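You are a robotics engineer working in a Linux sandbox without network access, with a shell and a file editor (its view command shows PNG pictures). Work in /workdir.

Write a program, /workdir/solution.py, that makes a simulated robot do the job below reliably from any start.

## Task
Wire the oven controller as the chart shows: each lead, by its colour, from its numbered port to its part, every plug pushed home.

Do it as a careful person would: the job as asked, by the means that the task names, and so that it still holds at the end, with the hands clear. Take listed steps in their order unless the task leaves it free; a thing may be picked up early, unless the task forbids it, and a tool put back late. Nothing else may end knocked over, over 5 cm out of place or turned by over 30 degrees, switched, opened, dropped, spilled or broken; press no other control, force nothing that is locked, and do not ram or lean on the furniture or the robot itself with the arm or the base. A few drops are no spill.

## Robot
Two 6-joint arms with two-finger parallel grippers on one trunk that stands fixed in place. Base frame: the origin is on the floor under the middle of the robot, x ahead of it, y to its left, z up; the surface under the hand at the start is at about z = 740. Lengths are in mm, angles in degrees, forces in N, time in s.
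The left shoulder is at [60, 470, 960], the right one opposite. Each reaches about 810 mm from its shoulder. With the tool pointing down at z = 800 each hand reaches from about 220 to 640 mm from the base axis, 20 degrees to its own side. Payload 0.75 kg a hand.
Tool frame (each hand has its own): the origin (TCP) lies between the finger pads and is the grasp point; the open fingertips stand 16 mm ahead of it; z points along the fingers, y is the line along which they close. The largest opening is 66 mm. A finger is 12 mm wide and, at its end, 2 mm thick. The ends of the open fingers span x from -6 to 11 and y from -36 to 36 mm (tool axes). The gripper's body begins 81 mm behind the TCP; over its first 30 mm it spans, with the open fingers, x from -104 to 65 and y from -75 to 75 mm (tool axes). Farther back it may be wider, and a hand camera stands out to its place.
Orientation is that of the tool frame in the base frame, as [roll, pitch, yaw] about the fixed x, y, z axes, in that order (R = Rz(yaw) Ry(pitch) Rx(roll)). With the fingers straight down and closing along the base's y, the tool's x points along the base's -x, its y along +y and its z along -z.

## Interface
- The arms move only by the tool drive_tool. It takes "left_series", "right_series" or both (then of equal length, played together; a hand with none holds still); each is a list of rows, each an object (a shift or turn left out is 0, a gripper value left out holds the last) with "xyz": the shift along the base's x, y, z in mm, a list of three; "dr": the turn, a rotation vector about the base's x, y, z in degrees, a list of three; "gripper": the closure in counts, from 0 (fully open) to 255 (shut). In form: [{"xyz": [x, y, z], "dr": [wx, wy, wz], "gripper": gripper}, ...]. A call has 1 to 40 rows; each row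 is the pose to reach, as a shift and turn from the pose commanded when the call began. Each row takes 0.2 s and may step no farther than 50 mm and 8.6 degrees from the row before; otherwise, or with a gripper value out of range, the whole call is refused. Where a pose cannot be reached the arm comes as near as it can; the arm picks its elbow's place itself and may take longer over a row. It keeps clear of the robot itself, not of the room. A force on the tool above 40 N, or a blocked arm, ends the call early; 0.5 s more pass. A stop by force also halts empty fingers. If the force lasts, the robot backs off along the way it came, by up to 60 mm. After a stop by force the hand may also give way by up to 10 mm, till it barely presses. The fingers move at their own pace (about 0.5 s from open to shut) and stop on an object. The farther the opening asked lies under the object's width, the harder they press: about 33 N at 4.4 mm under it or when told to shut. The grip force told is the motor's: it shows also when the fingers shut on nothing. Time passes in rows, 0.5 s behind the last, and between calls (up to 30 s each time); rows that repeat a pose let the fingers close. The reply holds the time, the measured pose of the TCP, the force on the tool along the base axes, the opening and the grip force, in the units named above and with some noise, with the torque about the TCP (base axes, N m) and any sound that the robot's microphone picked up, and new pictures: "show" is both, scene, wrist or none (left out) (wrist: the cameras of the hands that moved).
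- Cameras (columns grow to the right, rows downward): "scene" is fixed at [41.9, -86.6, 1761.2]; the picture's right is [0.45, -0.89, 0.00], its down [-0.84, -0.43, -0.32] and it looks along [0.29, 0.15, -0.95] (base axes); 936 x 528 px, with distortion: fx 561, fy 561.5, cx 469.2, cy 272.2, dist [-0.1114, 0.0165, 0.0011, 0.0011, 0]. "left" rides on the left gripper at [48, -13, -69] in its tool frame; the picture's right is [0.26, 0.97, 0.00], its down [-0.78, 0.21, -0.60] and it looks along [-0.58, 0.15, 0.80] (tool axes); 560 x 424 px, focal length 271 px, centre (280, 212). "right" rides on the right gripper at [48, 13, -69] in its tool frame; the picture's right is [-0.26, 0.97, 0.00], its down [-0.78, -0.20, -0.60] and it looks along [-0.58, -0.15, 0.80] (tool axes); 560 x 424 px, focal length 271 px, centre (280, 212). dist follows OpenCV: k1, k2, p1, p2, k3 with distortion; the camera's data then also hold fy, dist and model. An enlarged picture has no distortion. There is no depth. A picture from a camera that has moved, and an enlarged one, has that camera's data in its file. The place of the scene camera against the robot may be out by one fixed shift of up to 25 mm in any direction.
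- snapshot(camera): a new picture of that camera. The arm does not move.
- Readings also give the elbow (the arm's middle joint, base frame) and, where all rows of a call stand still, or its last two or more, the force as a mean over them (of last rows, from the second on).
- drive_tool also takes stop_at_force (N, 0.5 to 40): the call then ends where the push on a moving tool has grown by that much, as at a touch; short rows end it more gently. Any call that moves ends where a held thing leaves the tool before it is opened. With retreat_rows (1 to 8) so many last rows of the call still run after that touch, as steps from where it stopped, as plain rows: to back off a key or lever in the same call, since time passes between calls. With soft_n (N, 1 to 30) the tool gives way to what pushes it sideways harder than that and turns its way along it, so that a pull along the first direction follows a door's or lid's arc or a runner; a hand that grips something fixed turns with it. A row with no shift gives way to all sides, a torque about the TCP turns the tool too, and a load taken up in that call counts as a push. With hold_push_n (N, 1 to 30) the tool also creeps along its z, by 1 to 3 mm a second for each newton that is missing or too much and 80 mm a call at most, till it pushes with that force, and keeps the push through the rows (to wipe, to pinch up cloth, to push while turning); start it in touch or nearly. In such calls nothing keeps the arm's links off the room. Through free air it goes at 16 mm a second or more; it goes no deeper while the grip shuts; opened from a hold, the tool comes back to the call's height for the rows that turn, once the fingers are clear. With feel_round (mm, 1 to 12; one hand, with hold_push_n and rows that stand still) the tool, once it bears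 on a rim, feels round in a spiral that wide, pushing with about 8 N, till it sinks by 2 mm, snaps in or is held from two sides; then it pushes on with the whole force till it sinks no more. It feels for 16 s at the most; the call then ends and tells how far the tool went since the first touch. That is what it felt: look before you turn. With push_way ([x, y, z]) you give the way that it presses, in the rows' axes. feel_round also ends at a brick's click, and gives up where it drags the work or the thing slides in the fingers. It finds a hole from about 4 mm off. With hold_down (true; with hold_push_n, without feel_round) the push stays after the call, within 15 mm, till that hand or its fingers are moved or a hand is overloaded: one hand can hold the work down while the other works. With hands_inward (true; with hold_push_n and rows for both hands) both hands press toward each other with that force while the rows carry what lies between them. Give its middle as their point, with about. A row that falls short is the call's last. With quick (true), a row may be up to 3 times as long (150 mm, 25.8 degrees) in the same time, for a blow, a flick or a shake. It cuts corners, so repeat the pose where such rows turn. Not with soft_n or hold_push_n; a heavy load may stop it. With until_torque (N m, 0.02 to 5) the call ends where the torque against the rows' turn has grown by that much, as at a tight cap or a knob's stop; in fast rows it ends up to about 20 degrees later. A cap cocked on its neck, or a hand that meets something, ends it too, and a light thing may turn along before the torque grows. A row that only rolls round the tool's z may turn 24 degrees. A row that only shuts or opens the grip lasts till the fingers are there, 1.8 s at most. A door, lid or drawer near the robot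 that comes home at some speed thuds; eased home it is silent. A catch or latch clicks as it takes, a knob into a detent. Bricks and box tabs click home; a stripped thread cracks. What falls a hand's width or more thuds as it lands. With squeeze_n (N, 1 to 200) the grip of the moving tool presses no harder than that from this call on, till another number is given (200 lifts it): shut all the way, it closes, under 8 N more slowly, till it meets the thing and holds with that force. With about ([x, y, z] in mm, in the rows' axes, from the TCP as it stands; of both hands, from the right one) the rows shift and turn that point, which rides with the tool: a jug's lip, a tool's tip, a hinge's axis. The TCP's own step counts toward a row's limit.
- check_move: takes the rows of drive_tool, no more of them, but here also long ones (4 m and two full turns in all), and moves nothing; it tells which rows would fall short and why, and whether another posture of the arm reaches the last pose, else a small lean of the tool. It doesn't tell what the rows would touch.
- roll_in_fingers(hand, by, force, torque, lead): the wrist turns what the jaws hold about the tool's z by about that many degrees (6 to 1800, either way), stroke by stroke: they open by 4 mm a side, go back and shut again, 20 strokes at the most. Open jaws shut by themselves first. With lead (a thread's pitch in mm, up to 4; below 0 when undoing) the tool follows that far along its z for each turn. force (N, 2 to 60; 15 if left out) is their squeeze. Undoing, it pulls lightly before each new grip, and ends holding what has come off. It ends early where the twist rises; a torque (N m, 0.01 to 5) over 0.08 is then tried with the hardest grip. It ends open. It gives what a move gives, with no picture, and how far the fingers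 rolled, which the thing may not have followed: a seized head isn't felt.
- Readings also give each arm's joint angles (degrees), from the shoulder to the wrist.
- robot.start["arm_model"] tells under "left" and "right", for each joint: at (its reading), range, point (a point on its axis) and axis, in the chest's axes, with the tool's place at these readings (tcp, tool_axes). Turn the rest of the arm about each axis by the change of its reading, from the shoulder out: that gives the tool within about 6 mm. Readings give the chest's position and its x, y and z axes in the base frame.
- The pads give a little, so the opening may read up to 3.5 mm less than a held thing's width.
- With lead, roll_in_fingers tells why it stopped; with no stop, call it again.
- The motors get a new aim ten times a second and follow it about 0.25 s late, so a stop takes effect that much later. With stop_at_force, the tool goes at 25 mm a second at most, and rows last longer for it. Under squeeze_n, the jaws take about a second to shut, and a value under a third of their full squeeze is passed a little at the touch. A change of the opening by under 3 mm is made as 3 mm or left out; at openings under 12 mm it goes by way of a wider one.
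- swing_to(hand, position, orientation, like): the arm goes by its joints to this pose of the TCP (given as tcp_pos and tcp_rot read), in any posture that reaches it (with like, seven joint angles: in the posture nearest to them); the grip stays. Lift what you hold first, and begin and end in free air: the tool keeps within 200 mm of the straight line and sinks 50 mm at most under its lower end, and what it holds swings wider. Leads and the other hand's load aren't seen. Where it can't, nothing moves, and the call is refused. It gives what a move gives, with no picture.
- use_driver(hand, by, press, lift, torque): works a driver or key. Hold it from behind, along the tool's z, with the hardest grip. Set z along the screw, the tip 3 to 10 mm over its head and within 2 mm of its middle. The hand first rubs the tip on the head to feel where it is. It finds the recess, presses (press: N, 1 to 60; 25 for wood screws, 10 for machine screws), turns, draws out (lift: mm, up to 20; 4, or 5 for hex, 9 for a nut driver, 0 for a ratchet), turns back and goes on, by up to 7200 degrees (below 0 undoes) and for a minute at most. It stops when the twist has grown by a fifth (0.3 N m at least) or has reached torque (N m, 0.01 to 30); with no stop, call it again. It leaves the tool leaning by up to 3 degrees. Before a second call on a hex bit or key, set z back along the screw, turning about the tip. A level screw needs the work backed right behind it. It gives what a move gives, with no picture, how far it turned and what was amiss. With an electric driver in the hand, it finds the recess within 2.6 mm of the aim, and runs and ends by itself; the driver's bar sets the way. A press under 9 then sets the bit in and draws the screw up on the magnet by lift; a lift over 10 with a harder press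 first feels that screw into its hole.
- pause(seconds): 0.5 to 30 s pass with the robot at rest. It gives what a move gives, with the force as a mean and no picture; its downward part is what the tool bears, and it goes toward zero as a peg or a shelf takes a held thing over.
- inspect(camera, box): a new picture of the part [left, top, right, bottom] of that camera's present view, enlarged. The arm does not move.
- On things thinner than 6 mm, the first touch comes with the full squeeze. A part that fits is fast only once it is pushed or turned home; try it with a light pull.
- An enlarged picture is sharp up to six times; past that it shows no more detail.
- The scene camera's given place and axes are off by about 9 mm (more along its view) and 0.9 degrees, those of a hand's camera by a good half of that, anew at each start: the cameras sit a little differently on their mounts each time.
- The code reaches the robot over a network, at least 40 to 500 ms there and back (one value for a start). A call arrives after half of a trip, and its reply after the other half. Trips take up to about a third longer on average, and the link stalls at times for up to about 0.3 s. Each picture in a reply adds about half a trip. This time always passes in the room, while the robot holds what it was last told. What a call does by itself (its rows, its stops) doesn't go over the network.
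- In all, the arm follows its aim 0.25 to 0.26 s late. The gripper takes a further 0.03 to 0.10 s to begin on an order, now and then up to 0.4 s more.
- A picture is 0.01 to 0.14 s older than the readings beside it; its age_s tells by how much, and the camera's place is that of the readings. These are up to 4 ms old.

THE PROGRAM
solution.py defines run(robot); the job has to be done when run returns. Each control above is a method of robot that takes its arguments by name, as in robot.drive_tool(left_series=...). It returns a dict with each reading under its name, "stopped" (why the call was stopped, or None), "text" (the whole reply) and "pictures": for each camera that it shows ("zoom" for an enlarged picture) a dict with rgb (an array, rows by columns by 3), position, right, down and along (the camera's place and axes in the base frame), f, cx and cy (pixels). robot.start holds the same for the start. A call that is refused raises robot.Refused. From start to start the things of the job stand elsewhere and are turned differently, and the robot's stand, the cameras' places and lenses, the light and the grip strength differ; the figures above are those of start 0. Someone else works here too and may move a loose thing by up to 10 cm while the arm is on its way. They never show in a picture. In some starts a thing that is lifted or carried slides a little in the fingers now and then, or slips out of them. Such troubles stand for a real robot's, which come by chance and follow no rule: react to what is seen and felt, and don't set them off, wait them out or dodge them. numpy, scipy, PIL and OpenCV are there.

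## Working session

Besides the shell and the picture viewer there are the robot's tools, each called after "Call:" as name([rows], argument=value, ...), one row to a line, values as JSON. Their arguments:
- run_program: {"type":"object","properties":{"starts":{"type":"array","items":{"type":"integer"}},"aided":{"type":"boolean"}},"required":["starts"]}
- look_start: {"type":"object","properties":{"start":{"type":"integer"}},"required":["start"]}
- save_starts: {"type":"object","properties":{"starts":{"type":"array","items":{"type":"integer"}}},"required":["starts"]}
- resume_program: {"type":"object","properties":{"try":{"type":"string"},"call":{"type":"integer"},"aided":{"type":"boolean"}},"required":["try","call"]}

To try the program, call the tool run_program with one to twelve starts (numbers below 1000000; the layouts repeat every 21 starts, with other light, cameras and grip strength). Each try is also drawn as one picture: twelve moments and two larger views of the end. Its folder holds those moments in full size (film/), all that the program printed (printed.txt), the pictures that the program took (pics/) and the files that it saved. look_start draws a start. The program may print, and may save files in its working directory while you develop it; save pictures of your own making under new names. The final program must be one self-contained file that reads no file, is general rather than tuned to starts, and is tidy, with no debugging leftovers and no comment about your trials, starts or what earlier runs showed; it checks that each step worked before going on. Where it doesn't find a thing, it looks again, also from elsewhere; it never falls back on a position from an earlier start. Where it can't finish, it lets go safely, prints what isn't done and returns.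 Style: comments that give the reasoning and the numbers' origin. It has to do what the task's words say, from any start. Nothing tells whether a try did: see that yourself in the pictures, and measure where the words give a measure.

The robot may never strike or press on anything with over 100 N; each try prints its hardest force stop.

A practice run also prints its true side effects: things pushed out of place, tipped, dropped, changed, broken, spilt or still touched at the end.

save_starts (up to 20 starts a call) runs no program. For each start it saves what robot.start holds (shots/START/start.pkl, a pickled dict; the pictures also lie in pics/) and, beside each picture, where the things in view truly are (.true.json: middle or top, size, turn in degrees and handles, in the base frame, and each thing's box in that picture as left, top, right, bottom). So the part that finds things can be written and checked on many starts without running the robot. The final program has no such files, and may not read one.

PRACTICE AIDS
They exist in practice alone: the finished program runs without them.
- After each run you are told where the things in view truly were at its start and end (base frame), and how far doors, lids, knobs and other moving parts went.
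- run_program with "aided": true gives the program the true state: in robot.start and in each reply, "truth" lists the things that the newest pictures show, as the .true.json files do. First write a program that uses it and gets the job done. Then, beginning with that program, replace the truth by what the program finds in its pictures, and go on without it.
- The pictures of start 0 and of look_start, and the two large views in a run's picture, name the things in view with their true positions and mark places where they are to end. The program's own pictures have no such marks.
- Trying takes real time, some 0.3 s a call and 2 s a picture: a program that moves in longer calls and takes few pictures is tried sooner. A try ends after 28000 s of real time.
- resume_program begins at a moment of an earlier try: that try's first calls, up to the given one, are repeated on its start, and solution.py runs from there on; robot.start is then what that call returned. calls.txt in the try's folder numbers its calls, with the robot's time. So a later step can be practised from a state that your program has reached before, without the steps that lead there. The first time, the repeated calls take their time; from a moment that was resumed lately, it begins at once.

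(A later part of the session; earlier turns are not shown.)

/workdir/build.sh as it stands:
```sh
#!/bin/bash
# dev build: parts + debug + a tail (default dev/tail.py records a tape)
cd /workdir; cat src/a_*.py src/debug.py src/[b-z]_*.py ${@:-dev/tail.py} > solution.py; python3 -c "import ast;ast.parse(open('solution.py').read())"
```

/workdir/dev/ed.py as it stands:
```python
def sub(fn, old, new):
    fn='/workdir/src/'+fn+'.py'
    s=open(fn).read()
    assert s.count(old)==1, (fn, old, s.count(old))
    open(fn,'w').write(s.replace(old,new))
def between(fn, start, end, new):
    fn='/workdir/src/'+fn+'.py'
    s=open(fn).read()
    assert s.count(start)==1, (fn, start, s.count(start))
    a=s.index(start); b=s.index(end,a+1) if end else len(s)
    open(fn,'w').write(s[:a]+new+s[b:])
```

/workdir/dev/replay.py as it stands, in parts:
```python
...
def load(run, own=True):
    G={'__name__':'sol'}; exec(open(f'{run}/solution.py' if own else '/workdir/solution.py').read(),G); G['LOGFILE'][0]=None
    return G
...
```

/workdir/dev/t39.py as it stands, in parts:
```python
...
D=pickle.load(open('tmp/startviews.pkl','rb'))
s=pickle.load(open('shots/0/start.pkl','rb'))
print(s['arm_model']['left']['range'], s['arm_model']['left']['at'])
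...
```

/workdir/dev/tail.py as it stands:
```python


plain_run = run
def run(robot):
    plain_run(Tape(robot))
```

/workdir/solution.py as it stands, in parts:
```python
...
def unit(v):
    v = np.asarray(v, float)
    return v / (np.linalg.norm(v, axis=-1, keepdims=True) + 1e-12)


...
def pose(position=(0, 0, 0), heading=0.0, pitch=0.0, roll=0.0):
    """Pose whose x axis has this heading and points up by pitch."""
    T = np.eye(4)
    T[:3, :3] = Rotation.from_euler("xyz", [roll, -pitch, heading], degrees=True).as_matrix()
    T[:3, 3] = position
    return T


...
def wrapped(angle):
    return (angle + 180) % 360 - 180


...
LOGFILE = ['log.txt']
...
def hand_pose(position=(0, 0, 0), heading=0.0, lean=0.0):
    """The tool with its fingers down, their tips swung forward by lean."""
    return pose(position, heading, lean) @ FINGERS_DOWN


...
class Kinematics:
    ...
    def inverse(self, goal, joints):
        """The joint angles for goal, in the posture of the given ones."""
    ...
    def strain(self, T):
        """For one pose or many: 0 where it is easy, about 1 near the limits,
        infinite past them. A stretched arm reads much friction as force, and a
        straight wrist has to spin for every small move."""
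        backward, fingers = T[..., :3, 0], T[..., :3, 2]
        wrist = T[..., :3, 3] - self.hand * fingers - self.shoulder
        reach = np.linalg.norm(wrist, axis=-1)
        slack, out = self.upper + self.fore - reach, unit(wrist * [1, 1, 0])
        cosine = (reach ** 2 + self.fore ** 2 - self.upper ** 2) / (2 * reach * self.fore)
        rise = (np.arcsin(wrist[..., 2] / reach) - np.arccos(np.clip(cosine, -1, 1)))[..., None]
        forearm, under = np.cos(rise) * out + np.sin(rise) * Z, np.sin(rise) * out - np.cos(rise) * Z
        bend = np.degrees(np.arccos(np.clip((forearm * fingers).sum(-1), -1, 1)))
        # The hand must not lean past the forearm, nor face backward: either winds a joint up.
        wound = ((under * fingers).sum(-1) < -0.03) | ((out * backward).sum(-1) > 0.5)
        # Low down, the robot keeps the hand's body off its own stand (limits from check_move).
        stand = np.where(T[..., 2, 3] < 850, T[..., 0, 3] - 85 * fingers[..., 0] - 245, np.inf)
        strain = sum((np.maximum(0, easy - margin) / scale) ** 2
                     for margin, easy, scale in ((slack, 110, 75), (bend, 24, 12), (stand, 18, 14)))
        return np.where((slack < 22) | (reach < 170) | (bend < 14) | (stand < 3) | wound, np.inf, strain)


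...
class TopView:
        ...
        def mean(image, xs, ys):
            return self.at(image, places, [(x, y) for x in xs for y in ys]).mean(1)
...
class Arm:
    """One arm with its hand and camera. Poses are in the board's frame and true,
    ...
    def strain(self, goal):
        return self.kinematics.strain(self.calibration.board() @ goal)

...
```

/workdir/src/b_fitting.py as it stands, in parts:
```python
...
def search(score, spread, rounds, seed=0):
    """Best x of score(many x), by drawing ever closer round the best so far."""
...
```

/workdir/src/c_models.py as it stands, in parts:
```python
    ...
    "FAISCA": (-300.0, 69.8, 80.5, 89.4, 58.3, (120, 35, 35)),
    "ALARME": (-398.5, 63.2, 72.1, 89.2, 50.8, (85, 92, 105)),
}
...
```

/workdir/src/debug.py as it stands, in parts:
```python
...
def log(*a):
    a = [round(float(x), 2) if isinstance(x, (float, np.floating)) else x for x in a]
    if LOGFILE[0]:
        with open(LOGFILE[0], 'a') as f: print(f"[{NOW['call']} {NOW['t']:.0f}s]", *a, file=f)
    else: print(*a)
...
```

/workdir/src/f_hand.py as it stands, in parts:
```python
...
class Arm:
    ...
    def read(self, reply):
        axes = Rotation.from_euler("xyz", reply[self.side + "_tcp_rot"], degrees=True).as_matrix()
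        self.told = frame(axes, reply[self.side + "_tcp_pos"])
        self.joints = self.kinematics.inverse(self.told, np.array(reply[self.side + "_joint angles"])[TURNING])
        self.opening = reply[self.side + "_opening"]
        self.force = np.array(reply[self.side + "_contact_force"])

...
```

View /workdir/tmp/m.png

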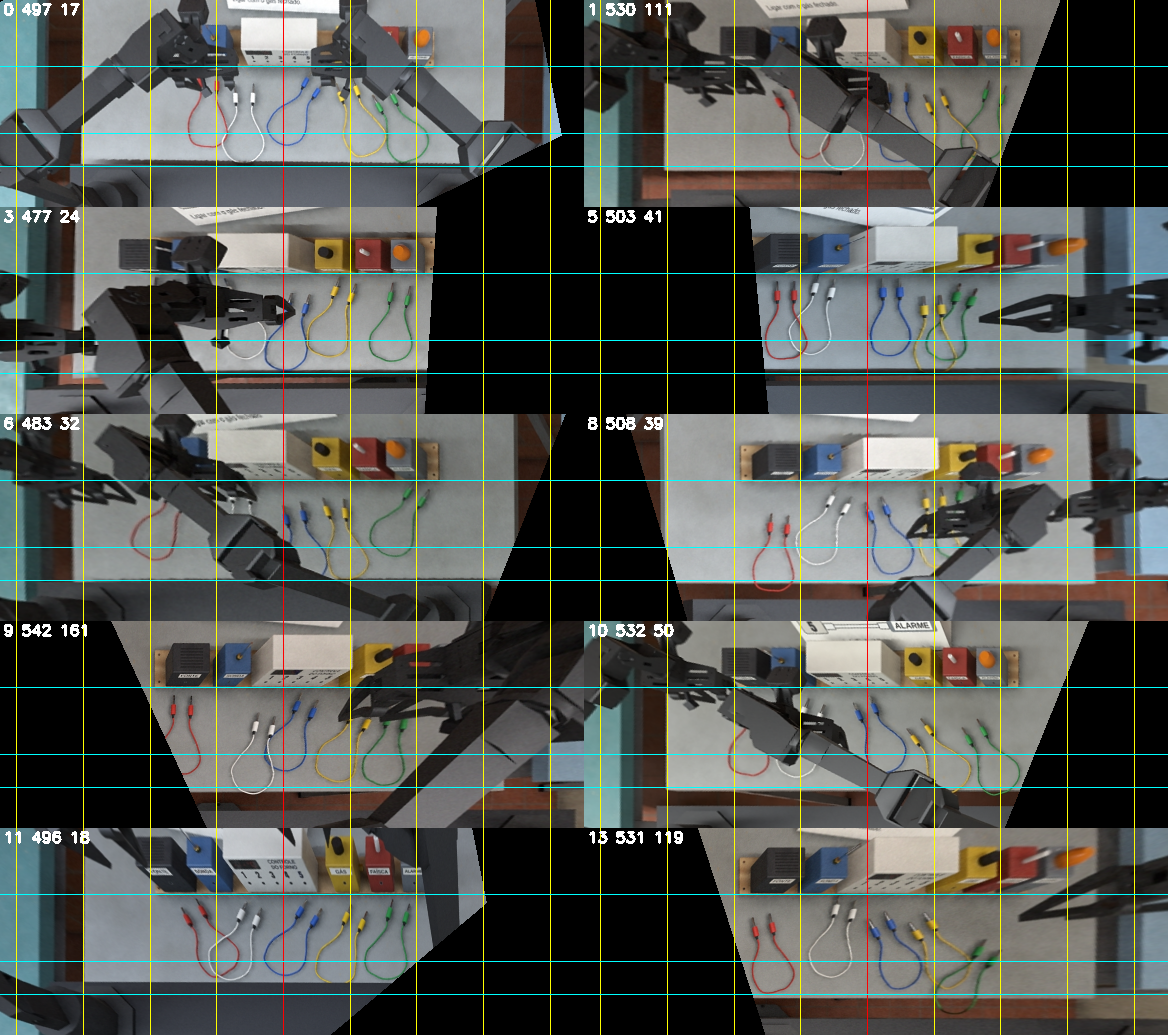

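```bash
cd /workdir && cat > /tmp/e.py <<'E'
exec(open('dev/ed.py').read())
sub('c_models','(-398.5, 63.2, 72.1, 89.2, 50.8,','(-395.0, 69.8, 80.5, 89.4, 58.3,')
E
python3 /tmp/e.py; cp -r src tmp/src_014
cat > dev/t42.py <<'E'
import re,sys,glob,numpy as np
num=r'\s*(-?[\d.]+)'
for run in sys.argv[1:]:
    L=open(f'{run}/log.txt').read().split('\n'); mv=None; state=0; plugs=[]
    for l in L:
        if ' plugs ' in l and 'TROUBLE' not in l:
            plugs=[(m[0],*map(float,m[1:])) for m in re.findall(r'(\w)\['+num*3+r'\s*\]',l)]
            if state==1 and mv:
                c,x,y,h=mv[:4]; own=[p for p in plugs if p[0]==c]
                if own:
                    p=min(own,key=lambda p:np.hypot(p[1]-x,p[2]-y)); o=[q for q in own if q is not p]
                    print(run[5:],c,mv[4],'spot %5.0f %5.0f %4.0f'%(x,y,h),'d %4.0f %4.0f head %4.0f'%(p[1]-x,p[2]-y,p[3]),'| partner', '%5.0f %5.0f'%(o[0][1]-x,o[0][2]-y) if o else 'wired')
                state=0
        m=re.search(r'MOVE (\w)\w+ \[.*?\] (\w+) \((\d+), (\d+)\) \['+num*3,l)
        if m: mv=(m[1],float(m[5]),float(m[6]),float(m[7]),m[2][0]+m[3]+'/'+m[4])
        elif 'MOVE' in l: mv=None
        if 'at grasp' in l: state=1
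        if 'TROUBLE' in l or 'entry' in l: state=0
E
python3 dev/t42.py runs/014_start* runs/012_start*
```

```text
014_start10 y r8/0 spot  -184   -20  -25 d    2    2 head   -9 | partner    55  -169
014_start10 b l30/0 spot  -184  -100    0 d    2   -3 head    1 | partner   101   121
014_start10 w l15/0 spot  -152   236   25 d   -1    0 head   22 | partner    58   -94
014_start10 r l8/0 spot  -200   -52    0 d   -3    1 head  -29 | partner   129   409
014_start10 g r15/0 spot  -200    44    0 d   -4   -1 head    4 | partner    67  -399
014_start10 w l8/0 spot  -200  -100   25 d  -12   -8 head   -6 | partner    47   335
014_start10 w r15/180 spot  -200  -180  -25 d  -12    0 head  -60 | partner wired
014_start10 w r0/180 spot  -200  -308  -25 d    1    1 head  -23 | partner wired
014_start2 w l8/0 spot  -200  -100   25 d    3    0 head   -9 | partner    79   225
014_start2 g r30/0 spot  -200    44    0 d   -2   10 head   16 | partner    69  -437
014_start2 y r20/0 spot  -120  -244    0 d   -1    1 head  -25 | partner   -47    75
014_start2 y r15/0 spot  -184   -20  -25 d   -9 -210 head  -57 | partner    53  -220
014_start2 y r8/0 spot  -184   -20  -25 d   15   -7 head   -2 | partner    53  -220
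014_start2 r l0/0 spot  -184    -4   55 d    2   -1 head   20 | partner    73   342
014_start2 g r15/0 spot  -200   -68  -25 d    2   -1 head  -25 | partner    32   203
014_start2 g l0/180 spot  -168   236   25 d    4    9 head   22 | partner wired
014_start5 w l8/0 spot  -184  -100   25 d    5    0 head  -19 | partner   140   266
014_start5 y r30/0 spot  -120    44   25 d   -4    4 head   72 | partner    12  -262
014_start5 b r30/0 spot  -184   -20  -25 d   12    8 head    3 | partner   124   -69
014_start5 y l0/180 spot  -200   156   25 d   -3    5 head   96 | partner wired
014_start5 y l0/180 spot  -120   156   25 d   10    8 head   82 | partner wired
014_start5 g r30/0 spot  -184    60    0 d  -17  -72 head  -52 | partner   110  -372
014_start5 g r0/0 spot  -168  -212  -25 d   -1    0 head  -54 | partner   -36   202
014_start5 r l30/0 spot  -120  -100  -25 d    2   -1 head  -49 | partner    54   381
014_start5 g l15/0 spot  -200    60  -25 d   53 -287 head  -64 | partner wired
014_start5 g l0/0 spot  -200    92    0 d   -3  -22 head  -35 | partner    48  -314
014_start5 b r15/0 spot  -200    28    0 d  -13   -5 head   65 | partner wired
014_start5 b l0/180 spot  -136    28   25 d    4   -1 head   32 | partner wired
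014_start6 y r25/0 spot  -120    44    0 d    0    3 head   23 | partner    22  -230
014_start6 b l20/0 spot  -200   220   25 d   -3    1 head   57 | partner    96  -285
014_start6 w l30/0 spot  -184  -116    0 d   11  -24 head   -3 | partner   141   258
014_start6 g r0/0 spot  -168  -420  -25 d    3   -1 head  -38 | partner   128    51
014_start6 r l8/0 spot  -184   -36    0 d   -1   -1 head   -7 | partner   139   362
014_start6 g r30/0 spot  -168    60    0 d  108 -411 head  -36 | partner     3  -481
014_start6 g r20/0 spot  -168    60  -25 d   94 -396 head  -47 | partner     3  -481
014_start6 g r8/0 spot  -168    60  -25 d    3 -481 head  -38 | partner wired
014_start6 g r0/180 spot  -168    60  -25 d  -12    8 head  -33 | partner     3  -464
014_start6 g r0/0 spot  -200   -84  -25 d   15  145 head  -21 | partner wired
014_start8 w l15/0 spot  -200  -100   25 d    9   -4 head  -22 | partner   139   221
014_start8 y r30/0 spot  -200    12    0 d  106 -169 head    8 | partner   139  -230
014_start8 y r25/0 spot  -200    28    0 d  -11   27 head   50 | partner   139  -246
014_start8 y l15/180 spot  -200   140   25 d   10    6 head   91 | partner wired
014_start8 y l0/180 spot  -200    44   25 d    2    8 head   76 | partner wired
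014_start8 y l0/180 spot  -200   140   25 d   -1   -5 head   70 | partner wired
014_start8 r l15/0 spot  -200   -68  -25 d   -6    5 head  -58 | partner    58   373
014_start8 g r25/0 spot  -136    12    0 d   -5    2 head   57 | partner    98  -206
014_start8 g l15/180 spot  -120   124   25 d    3   -3 head   46 | partner    82  -318
014_start8 g l0/0 spot  -200    60  -25 d   11    5 head   69 | partner   162  -254
014_start8 g l0/0 spot  -120   140    0 d   -4  -16 head   44 | partner    82  -334
014_start8 g l0/0 spot  -200    60  -25 d    5    8 head   63 | partner   162  -254
014_start8 g l0/0 spot  -120   140    0 d   -7  -19 head   39 | partner    82  -334
014_start8 g l0/0 spot  -200    60  -25 d    8    6 head   58 | partner   162  -254
014_start8 g l0/0 spot  -120   140    0 d   -9  -23 head   37 | partner    82  -334
014_start8 g l0/0 spot  -200    60  -25 d    7    5 head   57 | partner   162  -254
014_start9 w l20/0 spot  -200  -164    0 d   -2    5 head  -35 | partner    83   254
014_start9 b l30/0 spot  -200   -52   25 d   14   -2 head   10 | partner   145    18
014_start9 g r30/0 spot  -136    12   25 d  -11    8 head   60 | partner    38  -320
014_start9 g l0/0 spot  -200    76    0 d    0    8 head   53 | partner    90  -344
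014_start9 g r8/0 spot  -200  -164  -25 d    0   -1 head  -26 | partner     0   248
014_start9 y l30/0 spot  -184    60    0 d    0    8 head   16 | partner    76  -302
014_start9 r l8/0 spot  -200   -68   55 d  119  344 head    8 | partner   123   392
014_start9 r l0/0 spot  -200   -68   55 d    0  -11 head  -43 | partner   123   392
012_start1 w l30/0 spot  -200  -116    0 d    1   -1 head  -13 | partner    82   201
012_start1 w r0/0 spot  -120  -292    0 d    1    0 head  -56 | partner wired
012_start1 y r30/0 spot  -200    -4   25 d    1   11 head   79 | partner    96  -230
012_start1 y r25/0 spot  -120  -180  -25 d   43   34 head   23 | partner   -79   187
012_start1 g r25/0 spot  -168    -4   25 d    5   -4 head   22 | partner    85  -352
012_start1 r l15/0 spot  -200  -116   25 d   -1   -2 head   16 | partner    93   379
012_start1 g r0/0 spot  -200  -212  -25 d    3   -2 head  -51 | partner    38   200
012_start1 r r15/180 spot  -120  -212  -25 d    1    1 head  -39 | partner wired
012_start11 w l30/0 spot  -200  -132  -25 d    0    1 head  -52 | partner   136   261
012_start11 b r30/0 spot  -200  -308  -25 d   -6    0 head  -55 | partner   144   259
012_start11 y r30/0 spot  -200    -4    0 d    4   10 head   60 | partner   106  -232
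012_start3 y r15/0 spot  -200    -4  -25 d    6   -2 head    8 | partner   131  -205
012_start3 w l30/0 spot  -152  -132  -25 d    4   -2 head  -54 | partner   100   280
012_start3 g r30/0 spot  -168    76    0 d    3    4 head    7 | partner    90  -452
012_start3 r l15/0 spot  -120  -100    0 d   -3   -2 head  -29 | partner    69   471
012_start3 w l25/0 spot  -200  -116  -25 d   -1    1 head  -44 | partner   122   216
012_start4 y r20/0 spot  -200    -4    0 d    4    4 head   50 | partner   116  -261
012_start4 y l15/180 spot  -136   156   25 d    0    2 head   50 | partner wired
012_start4 w l30/0 spot  -200  -116  -25 d    2   -9 head  -65 | partner   120   207
012_start4 r l15/0 spot  -200   -36    0 d   -5    2 head  -62 | partner   159   308
012_start4 r r15/180 spot  -184  -228  -25 d   -3   -3 head  -71 | partner wired
012_start4 g r15/0 spot  -200    60    0 d    0   -9 head   34 | partner   150  -451
012_start7 w l30/0 spot  -200  -132  -25 d    6   -7 head  -51 | partner    99   277
012_start7 y r30/0 spot  -200    92   25 d   25   24 head   64 | partner   127  -324
012_start7 r l8/0 spot  -200    -4   25 d   10    7 head  -24 | partner   110   299
012_start7 g r8/0 spot  -200    60    0 d    5    1 head   26 | partner   120  -418
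```

```bash
cd /workdir && cat > dev/t43.py <<'E'
import pickle,sys
src=open('solution.py').read().replace("((out * backward).sum(-1) > 0.5)","((out * backward).sum(-1) > LIM)")
exec(src); LOGFILE[0]=None
class R:
    start=pickle.load(open('shots/0/start.pkl','rb'))
arm=Arm(R,'left'); K=arm.kinematics; rng=np.random.default_rng(0)
for LIM in (0.5,0.7,0.8):
    out=[]
    while len(out)<500:
        p=np.array([rng.uniform(260,480),rng.uniform(-150,680),rng.uniform(747,860)]); h=rng.uniform(-180,180); lean=rng.uniform(0,30); roll=rng.uniform(-20,20)
        T=pose(p,h,0,roll)@hand_pose((0,0,0),0,lean)
        if not K.strain(T)<3: continue
        o=unit((p-K.shoulder)*[1,1,0]); h0=np.degrees(np.arctan2(o[1],o[0]))
        if abs(wrapped(h-h0))<90: continue
        S=hand_pose(p,h0); q=K.inverse(S,arm.joints); d=wrapped(h-h0)
        for f in (.25,.5,.75,1): q=K.inverse(pose(p,h0+f*d,0,roll*f)@hand_pose((0,0,0),0,lean*f),q)
        out.append(np.r_[q,d])
    out=np.array(out); print(LIM,out.min(0).round(),out.max(0).round(),(np.abs(out[:,5])>165).mean())
E
./build.sh; python3 dev/t43.py
```

```text
0.5 [ -49.  -12.  -37.  -55.   16. -158. -124.] [ 71.  93. 154.  55. 104. 169. 128.] 0.002
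0.7 [ -48.   -9.  -26.  -64.   17. -179. -142.] [ 73.  98. 155.  48. 102. 184. 147.] 0.018
0.8 [ -56.  -10.   43.  -94.  -29. -185. -158.] [ 70.  65. 158.  75. 102. 177. 159.] 0.032
```

```bash
cd /workdir && cat > dev/t44.py <<'E'
import pickle,sys
exec(open('solution.py').read()); LOGFILE[0]=None
class R:
    start=pickle.load(open('shots/0/start.pkl','rb'))
arm=Arm(R,'left'); K=arm.kinematics
for p in ((290,-30,750),(290,40,750),(340,40,750),(290,120,750),(340,200,750),(340,300,750)):
  for lean in (0,20):
    p=np.array(p,float); o=unit((p-K.shoulder)*[1,1,0]); h0=np.degrees(np.arctan2(o[1],o[0])); q=K.inverse(hand_pose(p,h0),arm.joints); s=''
    for h in range(-40,121,10):
        T=hand_pose(p,h,lean); q=K.inverse(T,q)
        if h in (0,40,60,80,100): s+=' | h%d J4 %4.0f J5 %3.0f J6 %4.0f s%.1f'%(h,*q[3:],K.strain(T))
    print(p[:2],lean,s)
E
python3 dev/t44.py
```

```text
[290. -30.] 0  | h0 J4    0 J5  64 J6   65 s0.5 | h40 J4    0 J5  64 J6  105 s0.5 | h60 J4    0 J5  64 J6  125 sinf | h80 J4    0 J5  64 J6  145 sinf | h100 J4    0 J5  64 J6  165 sinf
[290. -30.] 20  | h0 J4  -24 J5  54 J6   86 s0.2 | h40 J4  -19 J5  77 J6  118 s1.0 | h60 J4  -15 J5  89 J6  133 sinf | h80 J4  -11 J5 108 J6  147 sinf | h100 J4   -5 J5 110 J6  166 sinf
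[290.  40.] 0  | h0 J4    0 J5  52 J6   62 s0.0 | h40 J4    0 J5  52 J6  102 s0.0 | h60 J4    0 J5  52 J6  122 sinf | h80 J4    0 J5  52 J6  142 sinf | h100 J4    0 J5  52 J6  162 sinf
[290.  40.] 20  | h0 J4  -28 J5  42 J6   90 s0.0 | h40 J4  -21 J5  62 J6  121 s0.0 | h60 J4  -16 J5  71 J6  135 sinf | h80 J4  -11 J5  78 J6  150 sinf | h100 J4   -5 J5  83 J6  166 sinf
[340.  40.] 0  | h0 J4    0 J5  56 J6   57 s0.1 | h40 J4    0 J5  56 J6   97 s0.1 | h60 J4    0 J5  56 J6  117 s0.1 | h80 J4    0 J5  56 J6  137 sinf | h100 J4    0 J5  56 J6  157 sinf
[340.  40.] 20  | h0 J4  -26 J5  43 J6   82 s0.0 | h40 J4  -22 J5  64 J6  115 s0.2 | h60 J4  -17 J5  74 J6  130 sinf | h80 J4  -12 J5  83 J6  145 sinf | h100 J4   -7 J5  89 J6  161 sinf
[290. 120.] 0  | h0 J4    0 J5  42 J6   57 s0.0 | h40 J4    0 J5  42 J6   97 s0.0 | h60 J4    0 J5  42 J6  117 s0.0 | h80 J4    0 J5  42 J6  137 sinf | h100 J4    0 J5  42 J6  157 sinf
[290. 120.] 20  | h0 J4  -36 J5  32 J6   95 s0.0 | h40 J4  -25 J5  51 J6  123 s0.0 | h60 J4  -19 J5  58 J6  136 sinf | h80 J4  -13 J5  65 J6  150 sinf | h100 J4   -7 J5  69 J6  164 sinf
[340. 200.] 0  | h0 J4    0 J5  38 J6   44 s0.0 | h40 J4    0 J5  38 J6   84 s0.0 | h60 J4    0 J5  38 J6  104 s0.0 | h80 J4    0 J5  38 J6  124 sinf | h100 J4    0 J5  38 J6  144 sinf
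[340. 200.] 20  | h0 J4  -43 J5  23 J6   91 s0.0 | h40 J4  -31 J5  42 J6  118 s0.0 | h60 J4  -24 J5  50 J6  131 s0.0 | h80 J4  -18 J5  57 J6  143 sinf | h100 J4  -11 J5  62 J6  156 sinf
[340. 300.] 0  | h0 J4    0 J5  30 J6   31 s0.0 | h40 J4    0 J5  30 J6   71 s0.0 | h60 J4    0 J5  30 J6   91 s0.0 | h80 J4    0 J5  30 J6  111 s0.0 | h100 J4    0 J5  30 J6  131 sinf
[340. 300.] 20  | h0 J4  112 J5 -13 J6  -76 sinf | h40 J4  138 J5 -30 J6  -60 s0.0 | h60 J4  148 J5 -38 J6  -50 s0.0 | h80 J4  156 J5 -45 J6  -39 s0.0 | h100 J4  163 J5 -51 J6  -28 sinf
```

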